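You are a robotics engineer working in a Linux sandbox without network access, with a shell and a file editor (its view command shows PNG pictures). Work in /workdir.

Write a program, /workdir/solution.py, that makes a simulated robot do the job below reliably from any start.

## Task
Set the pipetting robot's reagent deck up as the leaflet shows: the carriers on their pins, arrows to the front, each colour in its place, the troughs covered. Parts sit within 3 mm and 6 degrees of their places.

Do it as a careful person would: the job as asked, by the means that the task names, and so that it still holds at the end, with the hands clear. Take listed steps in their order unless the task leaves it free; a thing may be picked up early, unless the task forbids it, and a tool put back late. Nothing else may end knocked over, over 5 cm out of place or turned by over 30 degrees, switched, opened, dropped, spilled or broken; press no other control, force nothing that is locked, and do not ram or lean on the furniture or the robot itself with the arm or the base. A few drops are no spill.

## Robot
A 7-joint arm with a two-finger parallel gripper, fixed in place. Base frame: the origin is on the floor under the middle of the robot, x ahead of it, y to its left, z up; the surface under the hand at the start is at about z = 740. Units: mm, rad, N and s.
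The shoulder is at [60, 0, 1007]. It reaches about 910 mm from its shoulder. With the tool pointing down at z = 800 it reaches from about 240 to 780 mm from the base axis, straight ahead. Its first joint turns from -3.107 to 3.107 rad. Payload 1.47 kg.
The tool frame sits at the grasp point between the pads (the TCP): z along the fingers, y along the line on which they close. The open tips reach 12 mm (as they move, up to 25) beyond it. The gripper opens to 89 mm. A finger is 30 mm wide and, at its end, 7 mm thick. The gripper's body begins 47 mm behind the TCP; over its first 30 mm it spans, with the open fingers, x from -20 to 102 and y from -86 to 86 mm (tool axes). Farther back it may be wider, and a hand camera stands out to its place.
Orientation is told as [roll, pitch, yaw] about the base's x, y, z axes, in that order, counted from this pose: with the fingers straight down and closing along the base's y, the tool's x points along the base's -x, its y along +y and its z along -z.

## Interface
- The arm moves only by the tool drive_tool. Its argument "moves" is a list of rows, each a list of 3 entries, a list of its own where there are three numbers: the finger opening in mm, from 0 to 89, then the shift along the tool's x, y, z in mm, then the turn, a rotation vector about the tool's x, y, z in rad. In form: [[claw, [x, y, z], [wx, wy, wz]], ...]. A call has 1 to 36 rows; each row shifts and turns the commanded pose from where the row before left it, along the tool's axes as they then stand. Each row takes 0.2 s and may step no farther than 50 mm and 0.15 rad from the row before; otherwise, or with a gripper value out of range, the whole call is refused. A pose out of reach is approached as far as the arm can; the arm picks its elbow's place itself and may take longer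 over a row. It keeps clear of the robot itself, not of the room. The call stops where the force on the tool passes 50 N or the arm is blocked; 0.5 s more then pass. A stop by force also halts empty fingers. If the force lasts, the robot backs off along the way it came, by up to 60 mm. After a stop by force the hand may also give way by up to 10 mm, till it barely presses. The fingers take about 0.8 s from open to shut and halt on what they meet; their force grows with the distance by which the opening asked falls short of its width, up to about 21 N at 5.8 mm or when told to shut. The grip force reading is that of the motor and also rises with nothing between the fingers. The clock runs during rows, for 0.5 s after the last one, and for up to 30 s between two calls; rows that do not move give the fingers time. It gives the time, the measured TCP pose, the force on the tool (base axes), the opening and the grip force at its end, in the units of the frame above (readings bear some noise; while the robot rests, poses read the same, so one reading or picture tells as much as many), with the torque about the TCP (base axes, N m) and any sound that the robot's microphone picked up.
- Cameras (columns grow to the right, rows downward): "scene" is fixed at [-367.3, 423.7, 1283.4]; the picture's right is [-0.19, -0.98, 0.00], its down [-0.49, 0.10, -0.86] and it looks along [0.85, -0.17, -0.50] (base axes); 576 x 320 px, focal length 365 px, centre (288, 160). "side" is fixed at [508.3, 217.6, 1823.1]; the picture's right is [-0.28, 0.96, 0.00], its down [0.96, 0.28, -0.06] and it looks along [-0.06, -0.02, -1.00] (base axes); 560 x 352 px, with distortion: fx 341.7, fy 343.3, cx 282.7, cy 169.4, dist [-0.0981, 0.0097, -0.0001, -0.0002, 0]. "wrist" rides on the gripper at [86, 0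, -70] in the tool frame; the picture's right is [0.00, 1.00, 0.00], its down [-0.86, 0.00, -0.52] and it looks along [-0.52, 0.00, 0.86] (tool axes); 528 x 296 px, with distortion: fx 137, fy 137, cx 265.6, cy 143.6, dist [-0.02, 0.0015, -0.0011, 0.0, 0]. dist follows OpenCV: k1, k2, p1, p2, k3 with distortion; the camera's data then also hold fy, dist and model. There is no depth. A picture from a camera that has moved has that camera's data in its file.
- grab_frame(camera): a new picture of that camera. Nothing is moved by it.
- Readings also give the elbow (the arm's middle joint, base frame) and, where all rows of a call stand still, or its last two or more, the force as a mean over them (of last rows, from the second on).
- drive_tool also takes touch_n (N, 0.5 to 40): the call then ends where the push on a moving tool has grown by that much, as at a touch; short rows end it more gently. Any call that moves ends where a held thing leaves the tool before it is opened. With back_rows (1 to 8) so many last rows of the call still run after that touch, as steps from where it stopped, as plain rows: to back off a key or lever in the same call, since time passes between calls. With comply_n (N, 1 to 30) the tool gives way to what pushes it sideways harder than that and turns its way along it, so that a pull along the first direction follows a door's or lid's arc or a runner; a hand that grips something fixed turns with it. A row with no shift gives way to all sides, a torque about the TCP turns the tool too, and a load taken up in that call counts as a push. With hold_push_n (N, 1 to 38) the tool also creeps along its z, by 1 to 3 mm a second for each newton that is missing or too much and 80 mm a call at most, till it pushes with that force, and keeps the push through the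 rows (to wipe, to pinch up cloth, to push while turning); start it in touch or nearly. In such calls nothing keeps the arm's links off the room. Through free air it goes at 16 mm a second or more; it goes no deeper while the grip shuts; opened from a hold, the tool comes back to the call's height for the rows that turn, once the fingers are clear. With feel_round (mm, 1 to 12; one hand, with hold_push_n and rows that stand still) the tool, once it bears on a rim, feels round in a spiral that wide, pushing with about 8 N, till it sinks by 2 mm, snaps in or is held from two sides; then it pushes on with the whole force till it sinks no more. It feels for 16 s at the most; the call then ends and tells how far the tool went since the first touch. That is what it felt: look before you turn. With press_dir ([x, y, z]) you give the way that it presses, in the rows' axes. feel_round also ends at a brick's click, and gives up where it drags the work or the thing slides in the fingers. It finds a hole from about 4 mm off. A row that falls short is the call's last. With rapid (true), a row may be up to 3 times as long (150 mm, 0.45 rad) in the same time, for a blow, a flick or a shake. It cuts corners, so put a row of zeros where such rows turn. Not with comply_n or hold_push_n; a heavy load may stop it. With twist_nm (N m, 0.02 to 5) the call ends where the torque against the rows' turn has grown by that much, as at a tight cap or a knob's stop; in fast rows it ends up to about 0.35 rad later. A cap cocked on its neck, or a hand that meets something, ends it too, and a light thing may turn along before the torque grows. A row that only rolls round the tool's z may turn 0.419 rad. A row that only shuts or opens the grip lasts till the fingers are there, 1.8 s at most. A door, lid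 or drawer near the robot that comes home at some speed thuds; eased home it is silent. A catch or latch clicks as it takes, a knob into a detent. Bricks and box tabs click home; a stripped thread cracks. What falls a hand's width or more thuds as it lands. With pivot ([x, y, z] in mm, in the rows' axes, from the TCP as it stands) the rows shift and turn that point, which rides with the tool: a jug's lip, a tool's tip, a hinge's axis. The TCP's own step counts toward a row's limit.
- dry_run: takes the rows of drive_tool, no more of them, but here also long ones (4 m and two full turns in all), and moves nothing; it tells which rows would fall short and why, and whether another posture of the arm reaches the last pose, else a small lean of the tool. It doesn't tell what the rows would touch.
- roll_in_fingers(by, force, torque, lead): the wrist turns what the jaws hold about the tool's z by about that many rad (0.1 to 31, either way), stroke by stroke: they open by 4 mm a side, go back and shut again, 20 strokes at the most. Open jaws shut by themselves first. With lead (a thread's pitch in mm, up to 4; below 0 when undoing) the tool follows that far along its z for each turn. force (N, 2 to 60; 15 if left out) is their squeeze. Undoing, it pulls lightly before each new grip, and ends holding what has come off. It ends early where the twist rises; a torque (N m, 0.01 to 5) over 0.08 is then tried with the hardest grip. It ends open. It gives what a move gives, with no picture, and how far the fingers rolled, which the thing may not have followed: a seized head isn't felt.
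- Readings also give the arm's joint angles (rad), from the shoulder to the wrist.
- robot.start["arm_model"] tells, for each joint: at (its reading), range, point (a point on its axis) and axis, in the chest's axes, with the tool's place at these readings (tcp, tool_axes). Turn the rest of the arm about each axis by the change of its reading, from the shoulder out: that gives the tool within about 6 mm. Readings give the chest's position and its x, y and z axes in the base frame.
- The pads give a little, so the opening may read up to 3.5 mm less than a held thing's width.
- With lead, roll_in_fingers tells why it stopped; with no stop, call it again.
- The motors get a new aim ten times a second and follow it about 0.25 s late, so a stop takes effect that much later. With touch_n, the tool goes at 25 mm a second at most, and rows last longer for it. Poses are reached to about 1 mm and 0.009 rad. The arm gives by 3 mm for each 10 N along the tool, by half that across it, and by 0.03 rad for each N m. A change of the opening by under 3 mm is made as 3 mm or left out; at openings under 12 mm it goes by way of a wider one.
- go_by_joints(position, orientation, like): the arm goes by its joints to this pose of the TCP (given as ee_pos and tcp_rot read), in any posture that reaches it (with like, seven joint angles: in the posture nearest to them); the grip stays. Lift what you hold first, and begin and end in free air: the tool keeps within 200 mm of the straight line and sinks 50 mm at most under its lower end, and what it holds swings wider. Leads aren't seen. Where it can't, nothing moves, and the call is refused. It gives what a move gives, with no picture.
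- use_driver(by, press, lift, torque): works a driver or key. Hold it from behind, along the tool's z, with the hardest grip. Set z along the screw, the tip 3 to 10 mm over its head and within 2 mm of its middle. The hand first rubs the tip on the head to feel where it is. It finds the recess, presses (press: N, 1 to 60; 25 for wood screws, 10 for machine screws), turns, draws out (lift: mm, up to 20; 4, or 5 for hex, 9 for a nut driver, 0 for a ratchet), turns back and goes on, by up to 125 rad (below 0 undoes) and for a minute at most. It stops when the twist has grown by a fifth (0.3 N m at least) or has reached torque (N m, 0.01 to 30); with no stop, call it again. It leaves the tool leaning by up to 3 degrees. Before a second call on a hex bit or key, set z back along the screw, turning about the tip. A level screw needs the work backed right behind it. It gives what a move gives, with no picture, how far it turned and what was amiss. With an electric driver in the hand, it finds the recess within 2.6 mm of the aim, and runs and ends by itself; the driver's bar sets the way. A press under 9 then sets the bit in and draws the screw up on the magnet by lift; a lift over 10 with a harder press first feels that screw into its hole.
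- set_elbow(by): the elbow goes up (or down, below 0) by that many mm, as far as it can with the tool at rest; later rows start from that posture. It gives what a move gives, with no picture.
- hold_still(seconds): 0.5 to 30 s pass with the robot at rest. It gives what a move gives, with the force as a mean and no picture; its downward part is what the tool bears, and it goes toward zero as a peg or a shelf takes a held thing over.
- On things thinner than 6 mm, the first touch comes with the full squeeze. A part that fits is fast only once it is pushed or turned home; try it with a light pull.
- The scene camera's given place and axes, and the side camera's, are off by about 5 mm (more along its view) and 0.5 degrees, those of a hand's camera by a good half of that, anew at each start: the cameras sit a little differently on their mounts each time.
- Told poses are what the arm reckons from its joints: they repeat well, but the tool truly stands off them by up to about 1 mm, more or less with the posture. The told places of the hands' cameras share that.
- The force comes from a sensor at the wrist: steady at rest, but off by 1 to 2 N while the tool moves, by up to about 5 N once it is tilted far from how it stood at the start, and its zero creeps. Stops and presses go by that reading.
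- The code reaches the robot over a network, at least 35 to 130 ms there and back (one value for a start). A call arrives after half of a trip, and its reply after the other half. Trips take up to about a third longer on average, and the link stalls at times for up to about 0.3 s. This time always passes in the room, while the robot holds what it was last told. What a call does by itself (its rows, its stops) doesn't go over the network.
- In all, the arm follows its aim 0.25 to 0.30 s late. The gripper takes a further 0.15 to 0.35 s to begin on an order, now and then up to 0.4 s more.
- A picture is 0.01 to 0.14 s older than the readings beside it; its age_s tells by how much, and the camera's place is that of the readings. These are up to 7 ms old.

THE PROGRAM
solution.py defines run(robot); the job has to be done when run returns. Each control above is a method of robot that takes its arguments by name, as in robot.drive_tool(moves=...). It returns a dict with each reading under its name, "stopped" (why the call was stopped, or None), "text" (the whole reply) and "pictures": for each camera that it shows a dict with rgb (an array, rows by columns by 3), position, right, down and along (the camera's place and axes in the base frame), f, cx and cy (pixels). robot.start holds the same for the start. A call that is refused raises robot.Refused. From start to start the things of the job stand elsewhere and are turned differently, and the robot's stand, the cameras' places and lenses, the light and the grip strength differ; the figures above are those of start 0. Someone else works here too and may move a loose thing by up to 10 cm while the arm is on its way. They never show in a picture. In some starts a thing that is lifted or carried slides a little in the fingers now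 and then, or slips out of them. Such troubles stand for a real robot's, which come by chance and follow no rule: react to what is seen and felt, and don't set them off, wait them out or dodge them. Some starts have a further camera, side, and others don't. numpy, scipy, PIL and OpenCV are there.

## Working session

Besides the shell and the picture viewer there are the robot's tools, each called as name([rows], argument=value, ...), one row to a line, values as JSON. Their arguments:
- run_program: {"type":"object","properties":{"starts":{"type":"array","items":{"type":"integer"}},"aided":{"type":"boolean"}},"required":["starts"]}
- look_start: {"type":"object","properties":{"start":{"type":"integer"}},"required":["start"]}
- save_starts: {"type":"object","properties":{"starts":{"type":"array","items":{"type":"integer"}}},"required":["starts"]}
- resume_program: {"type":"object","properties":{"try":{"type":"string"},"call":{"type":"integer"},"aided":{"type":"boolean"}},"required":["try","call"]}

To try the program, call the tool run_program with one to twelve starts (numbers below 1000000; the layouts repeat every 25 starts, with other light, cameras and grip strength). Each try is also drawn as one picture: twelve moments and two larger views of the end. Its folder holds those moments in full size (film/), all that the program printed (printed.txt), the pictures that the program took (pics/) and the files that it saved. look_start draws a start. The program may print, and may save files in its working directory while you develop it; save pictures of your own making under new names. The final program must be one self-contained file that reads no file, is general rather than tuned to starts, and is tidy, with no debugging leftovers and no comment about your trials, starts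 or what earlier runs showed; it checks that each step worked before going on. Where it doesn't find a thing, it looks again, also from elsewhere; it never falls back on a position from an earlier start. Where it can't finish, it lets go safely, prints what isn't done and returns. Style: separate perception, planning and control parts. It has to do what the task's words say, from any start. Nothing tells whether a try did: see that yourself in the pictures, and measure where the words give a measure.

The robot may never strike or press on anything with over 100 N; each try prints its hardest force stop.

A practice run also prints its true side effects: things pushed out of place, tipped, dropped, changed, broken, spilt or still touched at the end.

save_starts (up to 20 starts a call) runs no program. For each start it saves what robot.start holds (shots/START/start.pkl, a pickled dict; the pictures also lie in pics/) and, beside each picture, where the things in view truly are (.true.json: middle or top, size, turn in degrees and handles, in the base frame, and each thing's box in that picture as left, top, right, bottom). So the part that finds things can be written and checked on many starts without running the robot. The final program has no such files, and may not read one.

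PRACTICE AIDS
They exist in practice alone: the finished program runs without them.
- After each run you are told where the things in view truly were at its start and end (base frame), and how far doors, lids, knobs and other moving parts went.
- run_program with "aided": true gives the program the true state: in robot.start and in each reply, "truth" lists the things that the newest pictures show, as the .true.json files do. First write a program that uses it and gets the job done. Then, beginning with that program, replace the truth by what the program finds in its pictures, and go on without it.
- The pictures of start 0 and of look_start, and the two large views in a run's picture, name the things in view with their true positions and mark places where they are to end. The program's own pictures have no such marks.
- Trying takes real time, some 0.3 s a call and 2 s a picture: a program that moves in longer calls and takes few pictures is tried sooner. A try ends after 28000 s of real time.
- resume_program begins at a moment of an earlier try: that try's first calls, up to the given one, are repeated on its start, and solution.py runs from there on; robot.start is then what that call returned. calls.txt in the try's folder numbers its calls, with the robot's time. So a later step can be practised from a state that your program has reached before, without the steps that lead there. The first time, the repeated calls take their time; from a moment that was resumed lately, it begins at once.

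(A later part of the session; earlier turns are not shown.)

```bash
cd /workdir && cat src/a_head* src/b_geom* src/c_kit*
```

```text
"""Set up the pipetting robot's reagent deck as its leaflet shows.

The hand camera is calibrated on the deck plate and surveys the bench.  Then each
part in turn is looked at closely, gripped, measured again in the fingers, lowered
into its place under force watch and checked.  A part that lies on its side, upside
down or at the edge of reach is first set down on a free spot and gripped anew.

Sections: geometry, the kit, the robot's body, perception, planning, control, the job.
Units are mm, rad and N.  Poses are 4 x 4 matrices in the robot's base frame.
"""
import copy
import itertools
from dataclasses import dataclass
from functools import cache, cached_property

import cv2
import numpy as np
from scipy.spatial.transform import Rotation


# ======================================================================== geometry

X, Y, Z = np.eye(3)


def pose(place=(0, 0, 0), turn=(0, 0, 0)):
    """The pose with this origin and this rotation (a vector or a matrix)."""
    turn = np.asarray(turn, float)
    out = np.eye(4)
    out[:3, :3] = turn if turn.ndim == 2 else cv2.Rodrigues(turn)[0]
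    out[:3, 3] = place
    return out


def poses(places, turns):
    """A stack of poses from rows of origins and rotation matrices."""
    out = np.tile(np.eye(4), (len(turns), 1, 1))
    out[:, :3, :3], out[:, :3, 3] = turns, places
    return out


def matrices(vectors):
    """Rotation matrices from rows of rotation vectors."""
    return Rotation.from_rotvec(vectors).as_matrix()


def spin(vector):
    """The pose that only turns, by this rotation vector."""
    return pose(turn=vector)


def inverse(T):
    return pose(-T[:3, :3].T @ T[:3, 3], T[:3, :3].T)


def carry(T, points):
    """Points of a frame as they lie outside it; a stack of poses gives a stack of results."""
    points = np.asarray(points, float)
    origin = T[..., :3, 3] if points.ndim == 1 or T.ndim == 2 else T[:, None, :3, 3]
    return points @ np.swapaxes(T[..., :3, :3], -1, -2) + origin


def shifted(T, by):
    return pose(by) @ T


def turn_between(A, B):
    """The rotation vector, in the base's axes, that turns pose A into pose B."""
    return Rotation.from_matrix(B[:3, :3] @ A[:3, :3].T).as_rotvec()


def blend(A, B, share):
    """The pose at this share of the straight way from A to B."""
    turn = spin(share * turn_between(A, B))[:3, :3]
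    return pose(A[:3, 3] + share * (B[:3, 3] - A[:3, 3]), turn @ A[:3, :3])


def norm(vectors):
    return np.linalg.norm(vectors, axis=-1)


def unit(vectors):
    return vectors / (norm(vectors)[..., None] + 1e-12)


def distance(A, B):
    return norm(A[:3, 3] - B[:3, 3])


def wrap(angle):
    return (angle + np.pi) % (2 * np.pi) - np.pi


def tilt(T):
    """The angle between a pose's z axis and the vertical."""
    return np.arccos(np.clip(T[2, 2], -1, 1))


def in_batches(function, stack, size):
    """Apply a function to a long stack bit by bit, which spares memory."""
    return np.concatenate([function(stack[first:first + size]) for first in range(0, max(1, len(stack)), size)])


class Solid:
    """A box, or a cylinder about its own z, with the given half sizes."""

    def __init__(self, frame, half, is_round=False):
        self.frame, self.half, self.is_round = frame, np.asarray(half, float), is_round
        self.radius = norm(self.half)

    @classmethod
    def between(cls, xs, ys, zs, is_round=False):
        spans = np.array([xs, ys, zs], float)
        return cls(pose(spans.mean(1)), abs(spans[:, 1] - spans[:, 0]) / 2, is_round)

    def moved(self, T):
        return Solid(T @ self.frame, self.half, self.is_round)

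    def local(self, points):
        return (points - self.frame[:3, 3]) @ self.frame[:3, :3]

    def gap(self, points):
        """The signed distance of points from the surface."""
        q = abs(self.local(points))
        if self.is_round:
            q = np.stack([norm(q[..., :2]), q[..., 2]], -1) - self.half[1:]
        else:
            q = q - self.half
        return norm(np.maximum(q, 0)) + np.minimum(q.max(-1), 0)

    def crossing(self, starts, ends, margin=0.0):
        """At which share of the way each line enters the solid, grown by the margin; inf if never."""
        start, half = self.local(starts), self.half + margin
        ray = self.local(ends) - start + 1e-9
        low, high = (-half - start) / ray, (half - start) / ray
        enter, leave = np.minimum(low, high).max(-1), np.maximum(low, high).min(-1)
        if self.is_round:
            a, b, c = ((u[..., :2] * v[..., :2]).sum(-1) for u, v in ((ray, ray), (ray, start), (start, start)))
            root = np.sqrt(np.maximum(b * b - a * (c - half[0] ** 2), 0))
            enter, leave = np.maximum(enter, (-b - root) / a), np.minimum(leave, (-b + root) / a)
        return np.where((enter < leave) & (leave > 0), enter, np.inf)

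    def surface(self, step):
        """Points that cover the surface, about a step apart."""
        ticks = [np.linspace(-1, 1, int(np.ceil(2 * h / step)) + 1) for h in self.half]
        grid = np.stack(np.meshgrid(*ticks), -1).reshape(-1, 3)
        grid = grid[abs(grid).max(1) == 1]
        if self.is_round:
            grid[:, :2] = unit(grid[:, :2]) * abs(grid[:, :2]).max(1, keepdims=True)
        return carry(self.frame, grid * self.half)



# ========================================================================= the kit

TABLE = 740.0                        # the bench top in the base frame
BOARD, PLATE = 8.0, 22.5             # the tops of the kit's board and deck plate above the bench
LANES, PIN = (-82, 0, 82), 76.5      # the pins stand at these x, and at y = -PIN and +PIN
CARRIER, POCKET = 20.0, 15.0         # a carrier's height and the depth of its pockets


def outline(width, length=None, corner=0.0, at=(0, 0)):
    """An anticlockwise rectangle with rounded corners; without a length, a circle."""
    if length is None:
        length, corner = width, width / 2
    angles = (np.arange(24 if corner else 4) + 0.5) * np.pi / (12 if corner else 2)
    out = np.stack([np.cos(angles), np.sin(angles)], 1)
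    return at + np.sign(out) * (np.array([width, length]) / 2 - corner) + 1.004 * corner * out


def at_height(points, z):
    return np.column_stack([points, np.broadcast_to(z, len(points))])


def between(low, high, step):
    """The middles of equal stretches, each about a step long."""
    count = max(1, round((high - low) / step))
    return low + (np.arange(count) + 0.5) * (high - low) / count


def walk(polygon, step):
    """Evenly spaced points round a polygon, and its direction at each."""
    sides = np.roll(polygon, -1, 0) - polygon
    ends = np.cumsum(norm(sides))
    way = between(0, ends[-1], min(step, ends[-1] / 6))
    side = np.searchsorted(ends, way)
    along = unit(sides[side])
    return polygon[side] + sides[side] - (ends[side] - way)[:, None] * along, along


def is_within(polygon, points):
    contour = polygon.astype(np.float32)
    return np.array([cv2.pointPolygonTest(contour, tuple(p[:2]), False) > 0 for p in points], bool)


class Shape:
    """A thing's solids, visible edges and coloured skin.  Its origin is the middle of its foot.

    An edge row holds a point, a direction and the normals of the two faces that meet there.
    Its details are a further shape that helps a close fit but is too fine to search by.
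    A skin row holds a point and a normal.
    """

    def __init__(self, step):
        self.step, self.solids, self.skin = step, [], {}
        self.edges, self.details = np.zeros((0, 4, 3)), None

    def add_edges(self, *columns):
        self.edges = np.vstack([self.edges, np.stack(np.broadcast_arrays(*columns), 1)])

    def add_skin(self, colour, points, normals):
        rows = np.stack(np.broadcast_arrays(points, normals), 1)
        self.skin[colour] = np.vstack([self.skin.get(colour, rows[:0]), rows])

    def blank(self, polygon, z):
        """Take the skin off a patch of a level face."""
        for colour, rows in self.skin.items():
            self.skin[colour] = rows[~(is_within(polygon, rows[:, 0]) & (rows[:, 0, 2] == z))]
        return self

    def prism(self, polygon, bottom, top, colour, rims=(-1, 1)):
        """Add an upright prism; rims names its visible ends, -1 below and 1 above."""
        (x0, y0), (x1, y1) = polygon.min(0), polygon.max(0)
        is_round = len(polygon) > 4 and np.ptp(norm(polygon - polygon.mean(0))) < 0.01
        self.solids.append(Solid.between((x0, x1), (y0, y1), (bottom, top), is_round))
        points, along = walk(polygon, self.step)
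        along = at_height(along, 0)
        grid = np.array(list(itertools.product(between(x0, x1, self.step), between(y0, y1, self.step))))
        self.blank(polygon, bottom)
        for side in rims:
            z = top if side > 0 else bottom
            self.add_edges(at_height(points, z), along, side * Z, np.cross(along, Z))
            self.add_skin(colour, at_height(grid[is_within(polygon, grid)], z), side * Z)
        walls = np.cross(at_height(unit(np.roll(polygon, -1, 0) - polygon), 0), Z)
        for z in between(bottom, top, self.step):
            self.add_edges(at_height(polygon, z), Z, walls, np.roll(walls, 1, 0))
            self.add_skin(colour, at_height(points, z), np.cross(along, Z))
        return self

    def mark(self, polygon, z, side=1, colour=None):
        """Draw an outline on an upper or lower face: a hole's rim or a printed sign."""
        points, along = walk(polygon, self.step)
        self.add_edges(at_height(points, z), at_height(along, 0), side * Z, side * Z)
        self.blank(polygon, z)
        if colour:
            self.add_skin(colour, at_height([polygon.mean(0)], z), side * Z)
        return self

    def moved(self, T):
        out = Shape(self.step)
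        out.solids = [solid.moved(T) for solid in self.solids]
        out.edges = self.edges @ T[:3, :3].T
        out.edges[:, 0] += T[:3, 3]
        for colour, rows in self.skin.items():
            out.add_skin(colour, carry(T, rows[:, 0]), rows[:, 1] @ T[:3, :3].T)
        return out

    def with_edges_along(self, direction):
        out = copy.copy(self.in_detail)
        out.edges = out.edges[abs(out.edges[:, 1] @ direction) > 0.6]
        return out

    @cached_property
    def in_detail(self):
        out = copy.copy(self)
        if self.details is not None:
            out.edges, out.skin = np.vstack([self.edges, self.details.edges]), self.skin | self.details.skin
        return out

    @cached_property
    def holds(self):
        """The solids by which the thing may be gripped."""
        return self.solids[:1]

    @cached_property
    def hull(self):
        return np.vstack([solid.surface(self.step) for solid in self.solids])

    @cached_property
    def corners(self):
        """Few points that still tell where the shape touches the ground."""
        return np.vstack([solid.surface(max(12, self.size.max() / 8)) for solid in self.solids])

    @cached_property
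    def size(self):
        return np.ptp(self.hull, axis=0)

    @cached_property
    def middle(self):
        return self.hull.min(0) + self.size / 2


def carrier_shape(width, colour, ink, pockets):
    """A bar with a hole for a pin at each end, two arrows at its front (-y) and pockets."""
    shape = Shape(6).prism(outline(width, 174, 4), 0, CARRIER, colour)
    for y, bore in ((-PIN, 6.7), (PIN, 9.7)):
        shape.mark(outline(bore, at=(0, y)), CARRIER).mark(outline(bore, at=(0, y)), 0, -1)
    for x in (-11, 11):
        shape.mark(np.array([(x - 4.5, -75.3), (x, -84), (x + 4.5, -75.3)]), CARRIER, colour=ink)
    for pocket in pockets:
        shape.mark(pocket, CARRIER)
    return shape


def trough_shape(colour):
    return Shape(5).prism(outline(28, 58), 0, 40, colour).mark(outline(22, 52), 40)


def lid_shape():
    """A plug, a plate and a handle."""
    shape = Shape(4).prism(outline(21, 51), 0, 7.5, "orange", rims=(-1,))
    shape.prism(outline(28, 58), 7.5, 10, "orange").prism(outline(12, 28), 10, 23, "orange", rims=(1,))
    shape.holds = shape.solids[1:]
    return shape


def vial_shape(colour):
    """A foot, a body with a white label round it and a cap."""
    shape = Shape(4).prism(outline(14), 0, 2, colour, rims=())
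    shape.prism(outline(16), 2, 25, colour, rims=(-1,)).prism(outline(16.2), 25, 35, "white")
    shape.prism(outline(16), 35, 47, colour, rims=()).prism(outline(17.6), 47, 59, colour, rims=(1,))
    shape.holds = [Solid.between((-8.8, 8.8), (-8.8, 8.8), (2, 59), True)]
    return shape


def rack_shape():
    """A block with a field of tips on it; the outer ones show well."""
    shape = Shape(5).prism(outline(44, 58), 0, 35.5, "purple").blank(outline(36, 54), 35.5)
    shape.solids.append(Solid.between((-17, 17), (-26, 26), (35.5, 46)))
    shape.details = Shape(5)
    for spot in itertools.product((-13.5, 13.5), np.linspace(-22.5, 22.5, 6)):
        shape.details.prism(outline(7.4, at=spot), 37, 46, "tips", rims=(1,)).mark(outline(3.3, at=spot), 46)
    return shape


def cup_shape():
    return Shape(5).prism(outline(38), 0, 54, "grey").mark(outline(33.2), 54)


def deck_shape(with_board):
    """The deck plate with its pins and the storage rack beside it; y runs toward the back."""
    shape = Shape(12)
    if with_board:
        shape.prism(outline(820, 270, at=(0, -15)), 0, BOARD, "board", rims=(1,))
    shape.prism(outline(250, 200), BOARD, PLATE - 0.5, "plate", rims=(1,))
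    shape.prism(outline(170, 34, 4, at=(249, -110)), BOARD, 24, "white", rims=(1,))
    for x in (181.5, 226.5, 271.5, 316.5):
        shape.mark(outline(17, at=(x, -110)), 24)
    shape.solids += [Solid.between((x - 4, x + 4), (y - 4, y + 4), (BOARD, 35), True)
                     for x in LANES for y in (-PIN, PIN)]
    return shape


def leaflet_shape():
    """A sheet that leans back on a strut; the origin is the middle of its lower edge."""
    shape = Shape(10).prism(outline(420, 297, at=(0, 148.5)), -2, 0, "white", rims=(1,))
    shape = shape.moved(pose((0, 0, 2), X * np.radians(62)))
    shape.solids += [Solid.between((-210, 210), (0, 193), (0, 3))]
    return shape


UPRIGHT, UPSIDE_DOWN = np.eye(4), spin(Y * np.pi)
ON_SIDE, ON_END = [spin(Y * np.pi / 2), spin(-Y * np.pi / 2)], [spin(X * np.pi / 2), spin(-X * np.pi / 2)]


@dataclass(eq=False)
class Part:
    """A loose part, and its place: on the deck or on the part that bears it."""
    name: str
    shape: Shape
    colour: str
    seat: tuple                     # where its foot belongs, in the frame of what bears it
    bearer: "Part" = None
    symmetry: int = 2               # how many turns about its z axis look alike; 0 if round
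    depth: float = POCKET           # how far it sinks into its place
    pose: np.ndarray = None         # where it was last seen or put
    is_seated: bool = False

    @property
    def can_be_seated(self):
        return self.bearer is None or self.bearer.is_seated

    @property
    def middle(self):
        return carry(self.pose, self.shape.middle)

    @property
    def stances(self):
        """The ways in which it can lie on a level top."""
        if self.symmetry == 0:
            return [UPRIGHT, UPSIDE_DOWN, ON_END[0]]
        return [UPRIGHT, UPSIDE_DOWN] + ON_SIDE[::self.symmetry] + ON_END[::self.symmetry]

    @property
    def flips(self):
        """The half turns that change its looks but hardly its outline."""
        axes = {0: [X], 1: [X, Y, Z], 2: []}[self.symmetry]
        return [pose(self.shape.middle, axis * np.pi) @ pose(-self.shape.middle) for axis in axes]

    @property
    def solids(self):
        return [solid.moved(self.pose) for solid in self.shape.solids]


def leaflet_steps():
    """The parts in the order of the leaflet's steps, each with its place."""
    floor = CARRIER - POCKET
    trough_ys = {"white": -35, "brown": 35}
    vial_ys = {"red": -54, "yellow": -18, "green": 18, "blue": 54}
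    rack_y, cup_y = -34, 40
    kinds = [("trough carrier", 40, "black", "white", [outline(29.3, 59.3, at=(0, y)) for y in trough_ys.values()]),
             ("vial carrier", 34, "white", "ink", [outline(17, at=(0, y)) for y in vial_ys.values()]),
             ("tip carrier", 56, "teal", "white", [outline(45.3, 59.3, at=(0, rack_y)), outline(39, at=(0, cup_y))])]
    carriers = [Part(name, carrier_shape(width, colour, ink, pockets), colour, (x, 0, PLATE), symmetry=1, depth=11)
                for x, (name, width, colour, ink, pockets) in zip(LANES, kinds)]
    troughs = [Part(f"{colour} trough", trough_shape(colour), colour, (0, y, floor), carriers[0])
               for colour, y in trough_ys.items()]
    lids = [Part(f"lid of the {trough.name}", lid_shape(), "orange", (0, 0, 32.5), trough, depth=7.5)
            for trough in troughs]
    vials = [Part(f"{colour} vial", vial_shape(colour), colour, (0, y, floor), carriers[1], symmetry=0)
             for colour, y in vial_ys.items()]
    return carriers + troughs + lids + vials + [
        Part("used tip cup", cup_shape(), "grey", (0, cup_y, floor), carriers[2], symmetry=0),
        Part("tip rack", rack_shape(), "purple", (0, rack_y, floor), carriers[2])]
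```

```bash
cd /workdir && cat src/d_body* src/f_planning*
```

```text
# ================================================================ the robot's body

FULL_OPENING = 89.0
FINGERS_DOWN = np.diag([-1.0, 1.0, -1.0])


def tip_reach(opening):
    """How far the fingertips stand out beyond the TCP; they swing on 55 mm links."""
    return np.sqrt(55.0 ** 2 - (opening / 2 - 9) ** 2) - 30


def finger_solids(opening):
    face, tip = opening / 2, tip_reach(opening)
    links = [(15.5, 0, 7.5, tip - 7, tip), (15.5, 0, 14.3, tip - 38, tip - 7),
             (15.5, 2, 23, tip - 52, tip - 38), (11, 0, 42, -95, tip - 50)]
    return [Solid.between((-x, x), (side * (face + y0), side * (face + y1)), (z0, z1))
            for side in (-1, 1) for x, y0, y1, z0, z1 in links]


HAND_SOLIDS = [Solid.between((-22, 22), (-53, 53), (-77, -45)),
               Solid.between((-60, 38), (-53, 53), (-150, -77)),
               Solid.between((-46, 46), (-46, 46), (-380, -150), True)]
CAMERA_SOLIDS = [Solid.between((72, 120), (-16, 16), (-106, -58)),
                 Solid.between((38, 80), (-8, 8), (-132, -80))]


def tool_pose(place, heading, lean=0.0):
    """Fingers down with the camera toward the heading, then leant about the closing line.

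    A lean above zero brings the fingertips toward the camera's side.
    """
    return pose(place, (spin(Z * (heading + np.pi)) @ pose(turn=FINGERS_DOWN) @ spin(Y * lean))[:3, :3])


class Kinematics:
    """The arm in its plain posture: elbow up, in the plane of shoulder and wrist."""

    FREE, SPARE = [0, 1, 3, 4, 5, 6], np.array([0.1] * 6 + [0.2])

    def __init__(self, start):
        model = start["arm_model"]
        chest = pose(start["chest position"], np.transpose(start["chest axes"]))
        self.at, self.limits = np.array(model["at"]), np.array(model["range"])
        self.points = carry(chest, model["point"])
        self.axes = unit(np.array(model["axis"]) @ chest[:3, :3].T)
        self.tool = chest @ pose(model["tcp"], np.transpose(model["tool_axes"]))
        self.shoulder = self.points[0]

    def forward(self, joints):
        """Tool poses, and the joints' points and axes, for rows of joint angles."""
        T = np.tile(np.eye(4), (len(joints), 1, 1))
        points, axes = [], []
        for point, axis, angle in zip(self.points, self.axes, (joints - self.at).T):
            points.append(T[:, :3, :3] @ point + T[:, :3, 3])
            axes.append(T[:, :3, :3] @ axis)
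            link = np.tile(np.eye(4), (len(joints), 1, 1))
            link[:, :3, :3] = Rotation.from_rotvec(angle[:, None] * axis).as_matrix()
            link[:, :3, 3] = point - link[:, :3, :3] @ point
            T = T @ link
        return T @ self.tool, np.stack(points, 1), np.stack(axes, 1)

    def solve(self, goals):
        """Joint angles for tool poses, and whether each is reached with room to spare."""
        goals = np.asarray(goals)
        wrist = goals[:, :3, 3] - 250 * goals[:, :3, 2] - self.shoulder
        bearing = np.arctan2(wrist[:, 1], wrist[:, 0])
        closing = np.arctan2(-goals[:, 0, 1], goals[:, 1, 1])
        joints = np.tile([0, 0.1, 0, 2.0, 0, 1.1, 0], (len(goals), 1))
        joints[:, 0], joints[:, 6] = bearing, wrap(bearing - closing - np.pi)
        for _ in range(25):
            T, points, axes = self.forward(joints)
            turn = Rotation.from_matrix(goals[:, :3, :3] @ T[:, :3, :3].transpose(0, 2, 1))
            miss = np.hstack([(goals - T)[:, :3, 3] / 300, turn.as_rotvec()])
            if abs(miss).max() < 1e-3:
                break
            slope = np.dstack([np.cross(axes, T[:, None, :3, 3] - points) / 300, axes])[:, self.FREE]
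            step = np.linalg.solve(slope @ slope.transpose(0, 2, 1) + 2e-3 * np.eye(6),
                                   slope @ miss[..., None])[..., 0]
            joints[:, self.FREE] += step / np.maximum(1, abs(step).max(1, keepdims=True) / 0.5)
        joints[:, 6] = wrap(joints[:, 6])
        inside = (joints > self.limits[:, 0] + self.SPARE) & (joints < self.limits[:, 1] - self.SPARE)
        bent = joints[:, 3] > 0.65
        return joints, (abs(miss).max(1) < 5e-3) & inside.all(1) & bent



# ======================================================================== planning

MARGINS = (1, 3, 6, 12, 24)                                # steps of clearance round the hand
TIGHTNESS = np.array([np.inf, 1.6, 0.5, 0.15, 0.03, 0])    # the cost of keeping so many of them
PLAY = 10.0                # how much wider than a part the fingers open
APPROACH = 60.0            # the straight way in to a grip, and out of it
TRAVEL = 85.0              # the least height above the bench for travelling
MOST_LEAN = 1.1
TWISTS = (0, -0.25, 0.25, -0.5, 0.5, -0.65, 0.65)          # by how much the shutting fingers may swing a part


@cache
def hand_points(opening):
    """Points that cover the hand and its camera, in the tool's frame."""
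    fingers = [solid.surface(6 if solid.radius < 30 else 12) for solid in finger_solids(opening)]
    body = [Solid(s.frame, s.half + 4, s.is_round).surface(14 if s.radius < 100 else 28)
            for s in HAND_SOLIDS + CAMERA_SOLIDS]
    return np.vstack(fingers + body)


def gripping_points(width, opening):
    """The hand's surface with the fingers open, and the fingertips as they stand when shut."""
    shut = hand_points(width)
    return np.vstack([hand_points(opening), shut[shut[:, 2] > tip_reach(width) - 1]])


class Room:
    """The free space over the bench.  Away from the board and the parts, things that are
    no business of this job may stand; the hand is kept above the height of those.
    """

    def __init__(self, bench, without=None):
        table = bench.deck[2, 3]
        bare = Relief(bench.deck)
        self.things = bare.plus(bench.loose_solids(without))
        known = bench.floor.plus([s for part in bench.parts if part.pose is not None for s in part.solids])
        away = cv2.distanceTransform((known.heights < table + 1).astype(np.uint8), cv2.DIST_L2, 5)
        strange = table + np.select([away > 130, away > 72], [150, 105], np.maximum(0, 1.4 * (away - 25)))
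        if bench.leaflet is None:
            strange[:, 150 - Relief.CORNER[1]:] = table + 280
        self.strange, self.layers = Relief(bench.deck, strange.astype(np.float32)), []
        for margin in MARGINS:
            things = self.things.widened(margin).heights
            layer = np.maximum(bench.floor_within(margin).heights + 1.5, things + 0.7 * margin * (things > table))
            self.layers.append(np.maximum(layer, self.strange.heights) if margin > 1 else layer)
        self.layers = np.dstack(self.layers)

    def clearance(self, tools, points):
        """How many of the margins the points keep, for each of a stack of tool poses."""
        def count(batch):
            spots = carry(batch, points)
            cells = self.things.cells(spots)
            return (spots[..., 2:] > self.layers[cells[..., 0], cells[..., 1]]).all(1).sum(1)

        return in_batches(count, tools, 100000 // len(points))

    def risk(self, tools, points):
        """The cost of each tool pose for coming close to things or into unknown space; inf where it collides."""
        def intrusion(batch):
            spots = carry(batch, points)
            return (self.strange(spots) - spots[..., 2]).max(1, initial=0)

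        clearance = self.clearance(tools, points)
        costs = TIGHTNESS[clearance]
        costs[clearance == 1] += in_batches(intrusion, tools[clearance == 1], 100000 // len(points)) / 6
        return costs


@dataclass
class Grips:
    """Ways to hold a part: tool poses in the part's frame, the widths held and how poor each is."""
    tools: np.ndarray
    widths: np.ndarray
    costs: np.ndarray

    def only(self, chosen):
        return Grips(self.tools[chosen], self.widths[chosen], self.costs[chosen])


def grips_on(hold, side):
    """Grips that close on a solid along the x axis of a side: all round it, at several depths."""
    half = abs(hold.half @ side[:3, :3])
    across = [0] if hold.is_round else between(-half[1], half[1], 1.5)
    face = np.array(list(itertools.product([0], across, between(-half[2], half[2], 1.5))))
    for pitch in np.arange(24) * np.pi / 12 if half[0] < 32 else ():
        frame = spin(X * pitch) @ tool_pose((0, 0, 0), np.pi / 2)
        x, _, z = carry(inverse(frame), face).T
        for shift in (0, -6, 6, -13, 13, -30, 30, -50, 50, -70, 70):
            under = z[abs(x - shift) < 13]
            if not len(under) or abs(shift) > x.max() + 1:
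                continue
            for depth in (4, 6, 8.5, 11, 14, 17, 21, 26, 32):
                tip = under.min() + depth
                area = ((under < tip) & (under > tip - 35)).sum() * (20 if hold.is_round else 2.25)
                if area > 70 and tip < under.max() + 14:
                    tool = hold.frame @ side @ frame @ pose((shift, 0, tip - tip_reach(2 * half[0])))
                    yield tool, 2 * half[0], 120 / area + 0.004 * abs(shift) + (depth < 5)


@cache
def all_grips(part):
    sides = [spin(Z * turn) for turn in np.arange(4 // (part.symmetry or 4)) * np.pi / 2]
    sides += ON_SIDE[::part.symmetry] if part.symmetry else []
    found = [grip for hold in part.shape.holds for side in sides for grip in grips_on(hold, side)]
    return Grips(*map(np.array, zip(*found)))


def fits_hand(part, tool, width):
    """Whether the part, so held, touches nothing but the pads."""
    points = carry(inverse(tool), part.shape.hull)
    knuckles = Solid.between((-15, 15), (-45, 45), (-60, tip_reach(width) - 46))
    return (min(solid.gap(points).min() for solid in finger_solids(width + 3) + [knuckles]) > 1.2
            and min(solid.gap(points).min() for solid in HAND_SOLIDS + CAMERA_SOLIDS) > 5)


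def twins(part):
    """The turns about a part's z axis that leave it looking the same."""
    count = part.symmetry or 24
    return poses((0, 0, 0), matrices(np.outer(np.arange(count) * 2 * np.pi / count, Z)))


def lean_of(tools):
    """The angle by which the fingers point away from straight down."""
    return np.arccos(np.clip(-tools[..., 2, 2], -1, 1))


def opening_for(width, twist=0.0):
    return min(FULL_OPENING, (width + 34 * abs(np.sin(twist))) / np.cos(twist) + PLAY)


@dataclass
class Transfer:
    """One move of a part: how it is gripped and where it is put."""
    cost: float
    grip: np.ndarray            # the tool in the part's frame, once the fingers are shut
    width: float
    target: np.ndarray          # the part's pose when it is put down
    is_seat: bool               # whether that is its place, or only a spot to grip it anew
    pick: np.ndarray = None     # the tool's pose for the grip
    twist: float = 0.0          # by how much that is turned from the line of the part


class Planner:
    """Chooses viewpoints, routes, grips and spots to put things down."""

    def __init__(self, kinematics, bench, camera):
        self.kinematics, self.bench, self.camera = kinematics, bench, camera
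        self.failures = []          # tool poses at which a grip did not work

    def bearing(self, point):
        return np.arctan2(*(point - self.kinematics.shoulder)[1::-1])

    def order(self):
        """The parts in the leaflet's order; the carriers, which share a step, nearest first."""
        carriers = [part for part in self.bench.parts if part.bearer is None and part.pose is not None]
        carriers.sort(key=lambda part: norm(part.middle - self.kinematics.shoulder))
        return carriers + [part for part in self.bench.parts if part not in carriers]

    def strain(self, tools):
        """The cost of the arm's posture at each tool pose; inf out of reach."""
        joints, reached = self.kinematics.solve(tools)
        elbow, wrist, roll = joints[:, 3], joints[:, 5], abs(joints[:, 6])
        cost = np.maximum(0, 1 - elbow) + 3 * np.maximum(0, elbow - 2.65) + 4 * np.maximum(0, 0.3 - wrist)
        return np.where(reached, cost + 0.01 * roll ** 2 + 0.5 * (roll > 2.65), np.inf)

    def viewpoint(self, room, points, reach, turn, lean, taken=()):
        """A free pose from which the camera sees the points: about this far off, turned from the
        arm's bearing and leant as wished, and from another side than the views already taken.
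        """
        target = points.mean(0)
        wishes = np.array(list(itertools.product((1, 1.25, 1.6), np.arange(-8, 8) * np.pi / 8,
                                                 lean + np.array([0, -0.25, 0.25, -0.5, 0.5]))))
        tools = np.array([tool_pose(target, self.bearing(target) + turn + more, leant) for _, more, leant in wishes])
        sights = tools[:, :3, :3] @ self.camera[:3, :3] @ unit(np.array([0, -0.33, 1]))
        eyes = target - reach * wishes[:, :1] * sights
        tools[:, :3, 3] = eyes - tools[:, :3, :3] @ self.camera[:3, 3]
        tools[:, 2, 3] = np.maximum(tools[:, 2, 3], self.bench.deck[2, 3] + TRAVEL + 15)
        lines = points + np.linspace(0.05, 0.9, 18)[:, None, None, None] * (eyes[:, None] - points)
        cost = 2 * (room.things(lines) > lines[..., 2]).any(0).mean(1)
        cost += 1.5 * (wishes[:, 0] - 1) + 0.3 * abs(wishes[:, 1]) + 0.8 * abs(wishes[:, 2] - lean)
        for view in taken:
            cost += 2.5 * np.maximum(0, 0.6 - norm(sights - unit(target - view.eye)))
        cost += self.strain(tools) + np.where(room.clearance(tools, hand_points(FULL_OPENING)) < 5, np.inf, 0)
        return tools[cost.argmin()] if np.isfinite(cost.min()) else None

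    def _ways_up(self, tool, points, height):
        """Lists of stops that take the tool up to a height over the bench: straight up as far as
        the arm reaches, and from there also on toward the bench's front or toward the robot.
        """
        deck = self.bench.deck
        lift = max(0, deck[2, 3] + height - carry(tool, points)[:, 2].min())
        steps = [shifted(tool, Z * lift * share) for share in np.linspace(1, 0, 6)]
        top = steps[self.kinematics.solve(steps)[1].argmax()]
        forward = -deck[:3, 1] * max(0, (inverse(deck) @ tool)[1, 3] + 20)
        inward = 100 * unit((self.kinematics.shoulder - tool[:3, 3]) * [1, 1, 0])
        return [top], [top, shifted(steps[0], forward)], [top, shifted(steps[0], inward)]

    def _arcs(self, stops):
        """A path through the stops along arcs of the joints; None if one is out of reach."""
        joints, reached = self.kinematics.solve(stops)
        path = [stops[0]]
        for (a, b), (first, last) in zip(itertools.pairwise(joints), itertools.pairwise(stops)):
            shares = between(0, 1, 1 / max(1, distance(first, last) / 38, abs(b - a).max() / 0.125))
            arc = self.kinematics.forward(a + shares[:, None] * (b - a))[0]
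            arc[:, 2, 3] = first[2, 3] + shares * (last[2, 3] - first[2, 3])
            path += [*arc, last]
        return path if reached[1:].all() else None

    def route(self, room, start, goal, points):
        """The shortest of the clearest paths for the tool: up, across and straight down; or None."""
        options = []
        for height in TRAVEL + np.array([0, 25, 55, 95, 150, 220]):
            ways = itertools.product(self._ways_up(start, points, height), self._ways_up(goal, points, height))
            options += [(height + 60 * len(up + down), up + down[::-1]) for up, down in ways]
        best, most = None, 1
        for _, stops in sorted(options, key=lambda option: option[0]):
            path = self._arcs(stops)
            clearance = 0 if path is None else room.clearance(np.array(path), points).min()
            if clearance > most:
                best, most = path + [goal], clearance
            if most == len(MARGINS):
                break
        return best

    def _effort(self, room, tools, points):
        """The cost of bringing the hand's points straight in to each tool pose, and away again."""
        cost = np.max([room.risk(tools @ pose((0, 0, -back)), points) for back in (0, APPROACH / 2, APPROACH)], 0)
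        free = np.isfinite(cost)
        if free.any():
            hover = tools[free] @ pose((0, 0, -APPROACH))
            cost[free] += np.max([self.strain(way) for way in (tools[free], hover, shifted(hover, 60 * Z))], 0)
        return cost + 0.7 * lean_of(tools) ** 2

    def _handling(self, room, part, T, grips, twist=0.0):
        """For each grip the cost of using it on the part at pose T, and the best tool pose for that.

        With a twist the hand comes in turned about the vertical, and the fingers swing the part in line.
        """
        tools = T @ twins(part) @ grips.tools[:, None]
        tools[..., :3, :3] = spin(Z * twist)[:3, :3] @ tools[..., :3, :3]
        costs = np.full(tools.shape[:2], np.inf)
        for width in np.unique(grips.widths):
            tips = np.array(list(itertools.product((-15, 15), (-width / 2 - 5, width / 2 + 5), [tip_reach(width)])))
            wanted = (grips.widths == width) & np.isfinite(grips.costs)
            family, twin = np.nonzero(wanted[:, None] & (lean_of(tools) < MOST_LEAN))
            keep = room.clearance(tools[family, twin], tips) > 0
            keep &= np.isin(family, [i for i in set(family[keep]) if fits_hand(part, grips.tools[i], width)])
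            family, twin = family[keep], twin[keep]
            if len(family):
                chosen = tools[family, twin]
                cost = self._effort(room, chosen, gripping_points(width, opening_for(width, twist)))
                if twist:
                    swung = shifted(chosen @ np.linalg.inv(grips.tools[family]), 6 * Z)
                    cost[room.clearance(swung, part.shape.corners) == 0] = np.inf
                lever = norm((carry(chosen, (0, 0, 12)) - carry(T, part.shape.middle))[:, :2])
                costs[family, twin] = cost + (lever / 70) ** 2
        for failure in self.failures:
            costs += 1.5 / (1 + (((tools - failure) / [0.4, 0.4, 0.4, 10]) ** 2).sum((-1, -2)))
        return costs.min(1), tools[np.arange(len(tools)), costs.argmin(1)]

    def _putting(self, room, part, T, grips, is_seat):
        """The best of the grips to put a part down at pose T, as a transfer that lacks its pick."""
        costs, tools = self._handling(room, part, T, grips)
        costs = grips.costs + (2 if is_seat else 1) * costs
        best = costs.argmin()
        grip = grips.tools[best]
        return Transfer(costs[best], grip, grips.widths[best], tools[best] @ inverse(grip), is_seat)

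    def _parkings(self, room, part, stance):
        """For each of several headings, the best free and level spot for the part in a stance."""
        deck, floor = self.bench.deck, self.bench.floor
        is_free = (room.things.heights < deck[2, 3] + 1) & (floor.heights > deck[2, 3] + 1)
        is_free &= floor.widened(1).heights == floor.widened(-1).heights
        space = Relief(deck, cv2.distanceTransform(is_free.astype(np.uint8), cv2.DIST_L2, 5))
        spots = carry(deck, at_height(np.mgrid[-390:400:15, -120:100:15].reshape(2, -1).T, 0))
        spots = spots[floor(spots) < deck[2, 3] + BOARD + 1]
        comfort = abs(norm((spots - self.kinematics.shoulder)[:, :2]) - 470)
        is_round = part.symmetry == 0 and tilt(stance) == 0
        for heading in np.arange(1 if is_round else 12 // (part.symmetry or 1)) * np.pi / 6:
            turn = (deck @ spin(Z * heading) @ stance)[:3, :3]
            places = poses(spots - turn @ part.shape.middle, np.tile(turn, (len(spots), 1, 1)))
            free = space(carry(places, part.shape.corners)).min(1)
            best = np.argmax(np.minimum(free, 55) - 0.1 * comfort - 100 * (free < 10))
            if free[best] >= 10:
                yield settle(part.shape, places[[best]], floor)[0]

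    def _parking(self, room, part, grips):
        """The best way to a free spot, judged together with the best next move from there."""
        every = all_grips(part)
        seating = every.costs + 2 * self._handling(room, part, self.bench.goal(part), every)[0]
        righting = every.costs + 4 + 2 * lean_of(every.tools) ** 2
        onward = Grips(every.tools, every.widths, np.minimum(seating, righting)).only(lean_of(every.tools) < 1.6)
        plans = []
        for stance in [UPRIGHT] + ON_END[::part.symmetry or 2] + ON_SIDE[::part.symmetry or 1][:2 * part.symmetry]:
            for spot in self._parkings(room, part, stance):
                plan = self._putting(room, part, spot, grips, False)
                if np.isfinite(plan.cost):
                    plan.cost += 1.5 + min(20, (onward.costs + self._handling(room, part, spot, onward)[0]).min())
                    plans.append(plan)
            if any(plan.cost < grips.costs.min() + 6 for plan in plans):
                break
        return plans

    def _destination(self, room, part, grips, may_seat):
        """Where to go with a part, and by which of the grips; None if there is no way."""
        plans = [self._putting(room, part, self.bench.goal(part), grips, True)] if may_seat else []
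        if not plans or plans[0].cost > grips.costs.min() + 2.5:
            plans += self._parking(room, part, grips)
        note('destination', part, [round(float(plan.cost), 2) for plan in plans])
        return min((plan for plan in plans if np.isfinite(plan.cost)), key=lambda plan: plan.cost, default=None)

    def _transfer(self, room, part, grips, twists, may_seat):
        """The best move by one of these grips, twisted only if a straight grip is poor; or None."""
        ways = []
        for twist in twists:
            costs, picks = self._handling(room, part, part.pose, grips, twist)
            ways.append((grips.costs + costs + 3 * abs(twist), picks, twist))
            if ways[0][0].min() < 3:
                break
        costs, picks, twist = min(ways, key=lambda way: way[0].min())
        if not np.isfinite(costs.min()):
            return None
        plan = self._destination(room, part, Grips(grips.tools, grips.widths, costs), may_seat)
        if plan is not None:
            plan.pick, plan.twist = picks[(grips.tools == plan.grip).all((1, 2)).argmax()], twist
            note('transfer', part, plan, twist, costs.min())
        return plan

    def transfer(self, room, part, may_seat=True):
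        """Plan the next move of a part, trying the plain grips first; None if there is no way."""
        every = all_grips(part)
        if may_seat and tilt(part.pose) < 0.1:
            plain = every.only(lean_of(every.tools) < 0.1)
            costs, _ = self._handling(room, part, self.bench.goal(part), plain)
            plan = self._transfer(room, part, plain.only(costs < 0.3), [0], True) if costs.min() < 0.3 else None
            if plan is not None and plan.cost < 0.8:
                return plan
        return self._transfer(room, part, every, TWISTS if part.symmetry else [0], may_seat)

    def put_down(self, room, part, plan, may_seat):
        """Plan anew where a held part goes, after it has shifted in the fingers; None if nowhere."""
        return self._destination(room, part, Grips(plan.grip[None], np.array([plan.width]), np.zeros(1)), may_seat)

    def in_the_way(self, part, T, margin):
        """The other loose parts within a margin of a part at pose T or above it, nearest first."""
        path = [solid.moved(shifted(T, up * Z)) for solid in part.shape.solids for up in (0, 20, 40, 60)]
        gaps = {other: min(solid.gap(carry(other.pose, other.shape.hull)).min() for solid in path)
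                for other in self.bench.parts if other is not part and other.pose is not None and not other.is_seated}
        return sorted((other for other, gap in gaps.items() if gap < margin), key=gaps.get)

    def can_hold(self, room, tool, width):
        """Whether the arm reaches a tool pose, with room to open the fingers there."""
        points = gripping_points(width, opening_for(width))
        return room.clearance(tool[None], points)[0] > 0 and np.isfinite(self.strain(tool[None])[0])
```

```bash
cd /workdir && cat src/g_control* src/h_job*
```

```text
# ========================================================================= control

class Arm:
    """Moves the tool along straight lines and keeps track of the commanded pose."""

    def __init__(self, robot):
        self.robot, self.reading = robot, robot.start
        self.claw, self.aim = FULL_OPENING, self.pose

    @property
    def pose(self):
        turn = Rotation.from_euler("xyz", self.reading["tcp_rot"]).as_matrix()
        return pose(self.reading["ee_pos"], turn @ FINGERS_DOWN)

    @property
    def opening(self):
        return self.reading["gripper_width"]

    @property
    def joints(self):
        return np.array(self.reading["joint angles"])

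    def follow(self, path, step=48.0, **guard):
        """Go through the poses of a path; tell whether the last one was reached."""
        stops = [self.aim]
        for goal in path:
            start = stops[-1]
            count = int(max(distance(start, goal) / step, norm(turn_between(start, goal)) / 0.145)) + 1
            stops += [blend(start, goal, (i + 1) / count) for i in range(count)]
        stops.append(stops[-1])
        return all(self._drive(stops[first:first + 37], guard) for first in range(0, len(stops) - 1, 36))

    def _drive(self, stops, guard):
        """Make one call; the longer its way, the more the reading counts as the new commanded pose."""
        steps = [inverse(a) @ b for a, b in itertools.pairwise(stops)]
        rows = [[self.claw, s[:3, 3].tolist(), turn_between(np.eye(4), s).tolist()] for s in steps]
        self.reading = self.robot.drive_tool(moves=rows, **guard)
        now, goal = self.pose, stops[-1]
        arrived = (self.reading["stopped"] is None and distance(now, goal) < 4
                   and norm(turn_between(now, goal)) < 0.03)
        trust = min(1.0, 0.25 + distance(stops[0], goal) / 300) if arrived else 1.0
        self.aim = blend(goal, now, trust)
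        return arrived

    def set_opening(self, opening):
        self.claw = float(np.clip(opening, 0, FULL_OPENING))
        self.reading = self.robot.drive_tool(moves=[[self.claw, [0, 0, 0], [0, 0, 0]]] * 3)

    def take_posture(self, goal, joints):
        """Go to a pose by the joints, in the posture nearest to the given one."""
        angles = Rotation.from_matrix(goal[:3, :3] @ FINGERS_DOWN).as_euler("xyz")
        try:
            self.reading = self.robot.go_by_joints(
                position=goal[:3, 3].tolist(), orientation=angles.tolist(), like=joints.tolist())
        except self.robot.Refused:
            return False
        self.aim = self.pose
        return True

    def feel_in(self, spiral, push):
        """Press a held part straight down and feel round till it sinks into its place."""
        self.reading = self.robot.drive_tool(moves=[[self.claw, [0, 0, 0], [0, 0, 0]]] * 4, hold_push_n=push,
                                             feel_round=spiral, press_dir=(-self.pose[2, :3]).tolist())
        self.aim = self.pose

    def picture(self):
        return self.robot.grab_frame(camera="wrist")["pictures"]["wrist"]


# ========================================================================= the job

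OVERLOOK = 1060.0          # a height for the tool above everything on the bench
ABOVE = 45.0               # how far over its place a held part is measured
TRIES = 12                 # the most moves spent on a part in one round

# Tool poses over the deck (x, y, height, heading, lean) that show the plate from several sides.
CALIBRATION = [(0, 0, 160, 0, 0), (0, -10, 110, 0, 0.3), (0, 0, 120, -1.5, 0), (0, 0, 120, 1.5, 0),
               (0, 0, 140, 2.5, -0.25)]
# The spots round the deck that a survey looks at.
SURVEY = [(-200, 20), (-380, 90), (-370, -40), (-100, -130), (130, -130), (220, 40), (370, -110), (390, 60), (320, 200)]
# Parts of these colours are the hardest to tell, so a survey finds the others first.
DULL = ("black", "white", "grey", "brown")


class Setback(Exception):
    """A step did not work out, and the part has to be looked for anew."""


class Scout:
    """Takes the hand camera round the bench and keeps the bench's model up to date."""

    def __init__(self, arm, bench, planner):
        self.arm, self.bench, self.planner = arm, bench, planner

    def look(self):
        return self.bench.view(self.arm.picture(), self.arm.pose, self.arm.opening)

    def go(self, room, goal, opening):
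        """Take the empty hand to a pose, and open it as asked on the way; close to things it feels its way."""
        arm = self.arm
        points = np.vstack([hand_points(arm.claw), hand_points(opening)])
        path = self.planner.route(room, arm.aim, goal, points)
        clearance = room.clearance(goal[None], hand_points(opening))[0]
        if path is None or clearance == 0:
            return False
        if opening != arm.claw:
            arm.follow(path[:1])
            arm.set_opening(opening)
        if clearance < 3:
            return arm.follow(path[:-1]) and arm.follow([goal], step=4.5, touch_n=5)
        return arm.follow(path)

    def look_from(self, room, tool):
        """A list with the view from a free pose, empty if the hand does not get there.

        Straight moves let the elbow creep sideways, so it is put back here where there is room.
        """
        arrived = self.go(room, tool, FULL_OPENING)
        if abs(self.arm.joints[2]) > 0.45:
            self.arm.take_posture(self.arm.aim, self.planner.kinematics.solve([self.arm.aim])[0][0])
        return [self.look()] if arrived else []

    def views_of(self, points, reach, wishes, taken=()):
        """Add pictures of the points to those taken, one for each wished turn and lean."""
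        room, views = Room(self.bench), list(taken)
        for turn, lean in wishes:
            tool = self.planner.viewpoint(room, points, reach, turn, lean, views)
            views += self.look_from(room, tool) if tool is not None else []
        return views

    def overview(self, heading, radius, lean):
        """A view from high over the bench, in a direction and at a distance from the shoulder."""
        arm, kinematics = self.arm, self.planner.kinematics
        arm.follow([shifted(arm.aim, Z * max(0, OVERLOOK - arm.aim[2, 3]))])
        place = kinematics.shoulder[:2] + radius * np.array([np.cos(heading), np.sin(heading)])
        tool = tool_pose((*place, OVERLOOK), heading, lean)
        arm.take_posture(tool, kinematics.solve([tool])[0][0])
        return self.look()

    def find_deck(self):
        """Find the deck from above, and once more from nearer; give the views that calibrate the camera."""
        bench, overviews = self.bench, []
        bearing = self.planner.bearing(self.arm.pose[:3, 3])
        for turn in (0, 0.6, -0.6, 1.2, -1.2):
            overviews.append(self.overview(bearing + turn, 400, 0.2))
            if bench.find_deck(overviews):
                overviews.append(self.overview(self.planner.bearing(bench.deck[:3, 3]), 340, 0.45))
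                views = self.deck_views() if bench.find_deck(overviews) else []
                if len(views) > 2 and bench.calibrate(views):
                    return views
        return None

    def find_leaflet(self, views):
        """Find the leaflet's stand, so that the hand can keep clear of it."""
        if not self.bench.find_leaflet(views):
            spot = carry(self.bench.deck, [(0, 140, 60)])
            self.bench.find_leaflet(self.views_of(spot, 300, [(0.5, 0.3), (-0.5, 0.3)], views))

    def deck_views(self):
        deck, room, views = self.bench.deck, Room(self.bench), []
        back = np.arctan2(deck[1, 1], deck[0, 1])
        side = 1 if wrap(self.planner.bearing(deck[:3, 3]) - back) > 0 else -1
        for *place, heading, lean in CALIBRATION:
            views += self.look_from(room, tool_pose(carry(deck, place), back + side * heading, lean))
        return views

    def survey(self, parts, views=(), rounds=3):
        """Look all over the bench for the parts, from other sides each round till all are found."""
        bench, views = self.bench, list(views)
        missing = sorted(parts, key=lambda part: part.colour in DULL)
        for count in range(rounds):
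            for i, spot in enumerate(SURVEY):
                turn = bench.rng.uniform(-1.5, 1.5) if count else 0.7 * (i % 3 - 1)
                views += self.views_of(carry(bench.deck, [(*spot, 20)]), 250 - 30 * count, [(turn, 0.1)])
            missing = [part for part in missing if not (bench.find(part, views) or bench.find(part, views, effort=4))]
            views = views[-len(SURVEY):]
            if not missing:
                return

    def locate(self, part):
        """Measure a part from two sides, searching farther if it is not where it was; give the views."""
        bench, reach = self.bench, 135 + 0.3 * part.shape.size.max()
        for _ in range(4):
            if part.pose is None:
                self.survey([part], rounds=2)
                if part.pose is None:
                    break
            spot = part.middle
            views = self.views_of(carry(part.pose, part.shape.corners), reach, [(0.9, -0.2), (-0.9, -0.2)])
            if not bench.find(part, views, spot):
                views = self.views_of(spot[None], 240, [(-1.5, 0), (0, 0.2), (1.5, 0)], views)
                if not bench.find(part, views, spot, 2.5 * NUDGE, effort=4):
                    part.pose = None
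            elif norm(part.middle - spot) < 60:
                self.check_neighbours(part, views)
                return views
        raise Setback("I cannot find it")

    def check_neighbours(self, part, views):
        """Check the loose parts that the pictures show round a part; tell whether they lie as before."""
        bench, unchanged = self.bench, True
        for other in bench.parts:
            if other is part or other.pose is None or other.is_seated or norm(other.middle - part.middle) > 220:
                continue
            witnesses, before = [view for view in views if bench.is_in_sight(other, view)], other.middle
            if witnesses and not bench.is_there(other, witnesses):
                bench.find(other, views, before)
                note('neighbour', other, norm(other.middle - before))
                unchanged &= norm(other.middle - before) < 10
        return unchanged


class Handler:
    """Moves one part: grips it, carries it, lowers it under force watch and lets go."""

    def __init__(self, scout, part, may_seat):
        self.scout, self.arm, self.bench, self.planner = scout, scout.arm, scout.bench, scout.planner
        self.part, self.may_seat, self.room = part, may_seat, Room(scout.bench, part)
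        self.plan = self.planner.transfer(self.room, part, may_seat)
        self.source, self.is_askew = part.pose, False

    def move(self, views):
        self.approach(views)
        try:
            self.grip()
            self.deliver()
        finally:
            self.arm.set_opening(max(opening_for(self.plan.width), self.arm.opening + 6))
            self.withdraw()

    def withdraw(self):
        self.arm.follow([self.arm.aim @ pose((0, 0, -APPROACH))], step=15)

    def approach(self, views):
        """Stop short of the part, make sure that nothing has moved, close in and look once more."""
        arm, bench, part, plan = self.arm, self.bench, self.part, self.plan
        if not self.scout.go(Room(bench), plan.pick @ pose((0, 0, -APPROACH)), opening_for(plan.width, plan.twist)):
            self.planner.failures.append(plan.pick)
            raise Setback("the hand did not get there")
        view = self.scout.look()
        if not (bench.is_there(part, [view]) and self.scout.check_neighbours(part, [view])):
            raise Setback("things have moved")
        self.source = refine(part, part.pose, views + [view], bench.solids(part), bench.ground(part), (2, 1.5))
        part.pose, plan.pick = self.source, self.source @ inverse(part.pose) @ plan.pick
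        arrived = arm.follow([plan.pick @ pose((0, 0, -0.8 * APPROACH)), plan.pick], step=4.5, touch_n=5)
        if not (arrived and bench.is_there(part, [self.scout.look()])):
            self.planner.failures.append(plan.pick)
            self.withdraw()
            raise Setback("it is not between the fingers" if arrived else "the fingers met something")

    def grip(self):
        """Shut the fingers.  A part that they fail to swing in line is held askew, and is only parked."""
        arm, plan = self.arm, self.plan
        arm.set_opening(0)
        if plan.twist and plan.width + 1 < arm.opening < opening_for(plan.width, plan.twist) - 5:
            plan.grip, plan.width = inverse(self.source) @ arm.pose, arm.opening + 3
            self.is_askew, self.may_seat = True, False
            self.retarget()
            note('askew', self.part, arm.opening, self.plan)
        if not self.is_holding():
            self.planner.failures.append(plan.pick)
            raise Setback("the grip missed")

    @property
    def held(self):
        """Where the part is if it has not shifted in the fingers."""
        return self.arm.pose @ inverse(self.plan.grip)

    def is_holding(self):
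        narrowest = 6 if self.is_askew else self.plan.width - 3.8
        return narrowest < self.arm.opening < self.plan.width + 2.5

    def follow(self, path, **options):
        """Move with the part in hand; tell whether the end of the path was reached."""
        arrived = self.arm.follow(path, **options)
        self.part.pose = self.held
        if not self.is_holding():
            self.part.pose = settle(self.part.shape, self.held[None], self.bench.floor)[0]
            raise Setback("it slipped out of the fingers")
        return arrived

    def deliver(self):
        """Bring the held part to its target; failing that to a free spot, or back to its source."""
        misfits = 0
        for _ in range(8):
            self.follow([shifted(self.arm.aim, 20 * Z)], step=5, touch_n=15)
            if misfits >= 2:
                self.may_seat, misfits = False, 0
                self.retarget()
            if not self.carry_over():
                misfits += 1
            elif (tool := self.measure()) is None:
                misfits += 0.5
            elif self.lower(tool):
                return
            else:
                misfits += 1
        self.follow([shifted(self.arm.aim, -200 * Z)], step=4, touch_n=5)
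        raise Setback("it does not go down into place")

    def carry_over(self):
        """Take the part to just above its target; tell whether it got there."""
        plan = self.plan
        above = shifted(plan.target @ plan.grip, ABOVE * Z)
        points = np.vstack([hand_points(plan.width), carry(inverse(plan.grip), self.part.shape.corners)])
        path = [above] if self.is_over(above) else self.planner.route(self.room, self.arm.aim, above, points)
        return path is not None and self.follow(path)

    def is_over(self, tool):
        return norm((tool - self.arm.aim)[:2, 3]) < 15 and norm(turn_between(tool, self.arm.aim)) < 0.15

    def measure(self):
        """Look how the part sits in the fingers and where its place is; give the tool's pose
        for putting it there, or None if the hand has to go elsewhere first.
        """
        plan, part, view = self.plan, self.part, self.scout.look()
        held = self.bench.in_hand(part, self.held, view)
        held = self.held if held is None else held
        plan.grip, target = inverse(held) @ view.tool, plan.target
        if plan.is_seat:
            target = self.bench.seat_as_seen(part, view, held) @ inverse(self.bench.goal(part)) @ target
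        tool = target @ plan.grip
        if not self.planner.can_hold(self.room, tool, plan.width):
            self.retarget()
            return None
        return tool if self.is_over(tool) else None

    def retarget(self):
        """Choose anew where the held part goes; back to its source if there is no other spot."""
        plan = self.planner.put_down(self.room, self.part, self.plan, self.may_seat)
        self.plan = plan or Transfer(0, self.plan.grip, self.plan.width, self.source, False)

    def lower(self, tool):
        """Lower the part till it bears; tell whether it went far enough down to be let go.

        Where it does not bear at the expected height, it goes on down slowly.  Where it meets the chamfer
        of its place, it goes in at the next push.  On the rim the hand feels round.
        """
        def height():
            return self.arm.pose[2, 3] - tool[2, 3]

        depth = self.part.depth
        arrived = self.follow([shifted(tool, (ABOVE - 10) * Z), shifted(tool, -1.5 * Z)], step=3.2, touch_n=7)
        note('lowered', self.part, height(), self.arm.reading)
        if arrived and height() < -0.5:
            self.follow([shifted(self.arm.aim, -25 * Z)], step=1.5, touch_n=3)
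            note('landed', self.part, height(), self.arm.reading)
        if not self.plan.is_seat:
            return height() < 20
        for force in (7, 10):
            if 2 < height() < depth + 6:
                self.follow([shifted(self.arm.aim, -(height() + 1.5) * Z)], step=3.2, touch_n=force)
                note('pushed', self.part, height(), self.arm.reading)
        if depth / 2 < height() < depth + 6:
            self.arm.feel_in(5, 10)
            note('felt', self.part, height(), self.arm.reading)
            self.part.pose = self.held
        return height() < depth / 2


def clear_away(scout, parts):
    """Move the first of the parts that can be gripped to a free spot; tell whether there was one."""
    for part in parts:
        views = scout.locate(part)
        handler = Handler(scout, part, may_seat=False)
        if handler.plan is not None:
            handler.move(views)
            scout.locate(part)
            return True
    return False


def set_in(scout, part):
    """Bring a part to its place, by way of other spots if need be, and see that it sits there."""
    bench, planner = scout.bench, scout.planner
    for attempt in range(TRIES):
        try:
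            if attempt % 5 == 4:
                scout.survey([other for other in bench.parts if not other.is_seated], rounds=1)
            views = scout.locate(part)
            part.is_seated = bench.is_home(part, part.pose)
            if part.is_seated:
                part.pose = bench.goal(part)
                return
            if clear_away(scout, planner.in_the_way(part, bench.goal(part), 12)):
                continue
            handler = Handler(scout, part, may_seat=True)
            if handler.plan is not None:
                handler.move(views)
            elif not clear_away(scout, planner.in_the_way(part, part.pose, 70)):
                print(f"{part.name}: there is no way to grip it")
                return
        except Setback as setback:
            print(f"{part.name}: {setback}")
            if part.pose is None:
                return


def inspect(scout):
    """Look at the deck from three sides, and strike out the parts that do not show in their places."""
    bench = scout.bench
    views = scout.views_of(carry(bench.deck, [(0, 0, 50)]), 190, [(-1.3, 0.1), (0, 0.2), (1.3, 0.1)])
    for part in reversed(bench.parts):
        if part.is_seated and not any(other.is_seated and other.bearer is part for other in bench.parts):
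            part.is_seated = bench.find(part, views, part.middle, 20) and bench.is_home(part, part.pose)
            if part.is_seated:
                part.pose = bench.goal(part)


def run(robot):
    arm, bench = Arm(robot), Bench()
    camera = inverse(arm.pose) @ View(robot.start["pictures"]["wrist"], arm.pose, arm.opening).told
    scout = Scout(arm, bench, Planner(Kinematics(robot.start), bench, camera))
    note('begin', scout)
    views = scout.find_deck()
    if views is None:
        print("Not done: I cannot find the deck.")
        return
    scout.find_leaflet(views)
    scout.survey(bench.parts, views)
    for _ in range(3):
        for part in scout.planner.order():
            if not part.is_seated and part.can_be_seated:
                set_in(scout, part)
        inspect(scout)
        if all(part.is_seated for part in bench.parts):
            break
    arm.follow([shifted(arm.aim, 50 * Z)])
    missing = [part.name for part in bench.parts if not part.is_seated]
    print("Not in place: " + ", ".join(missing) if missing else "The deck is set up.")
```

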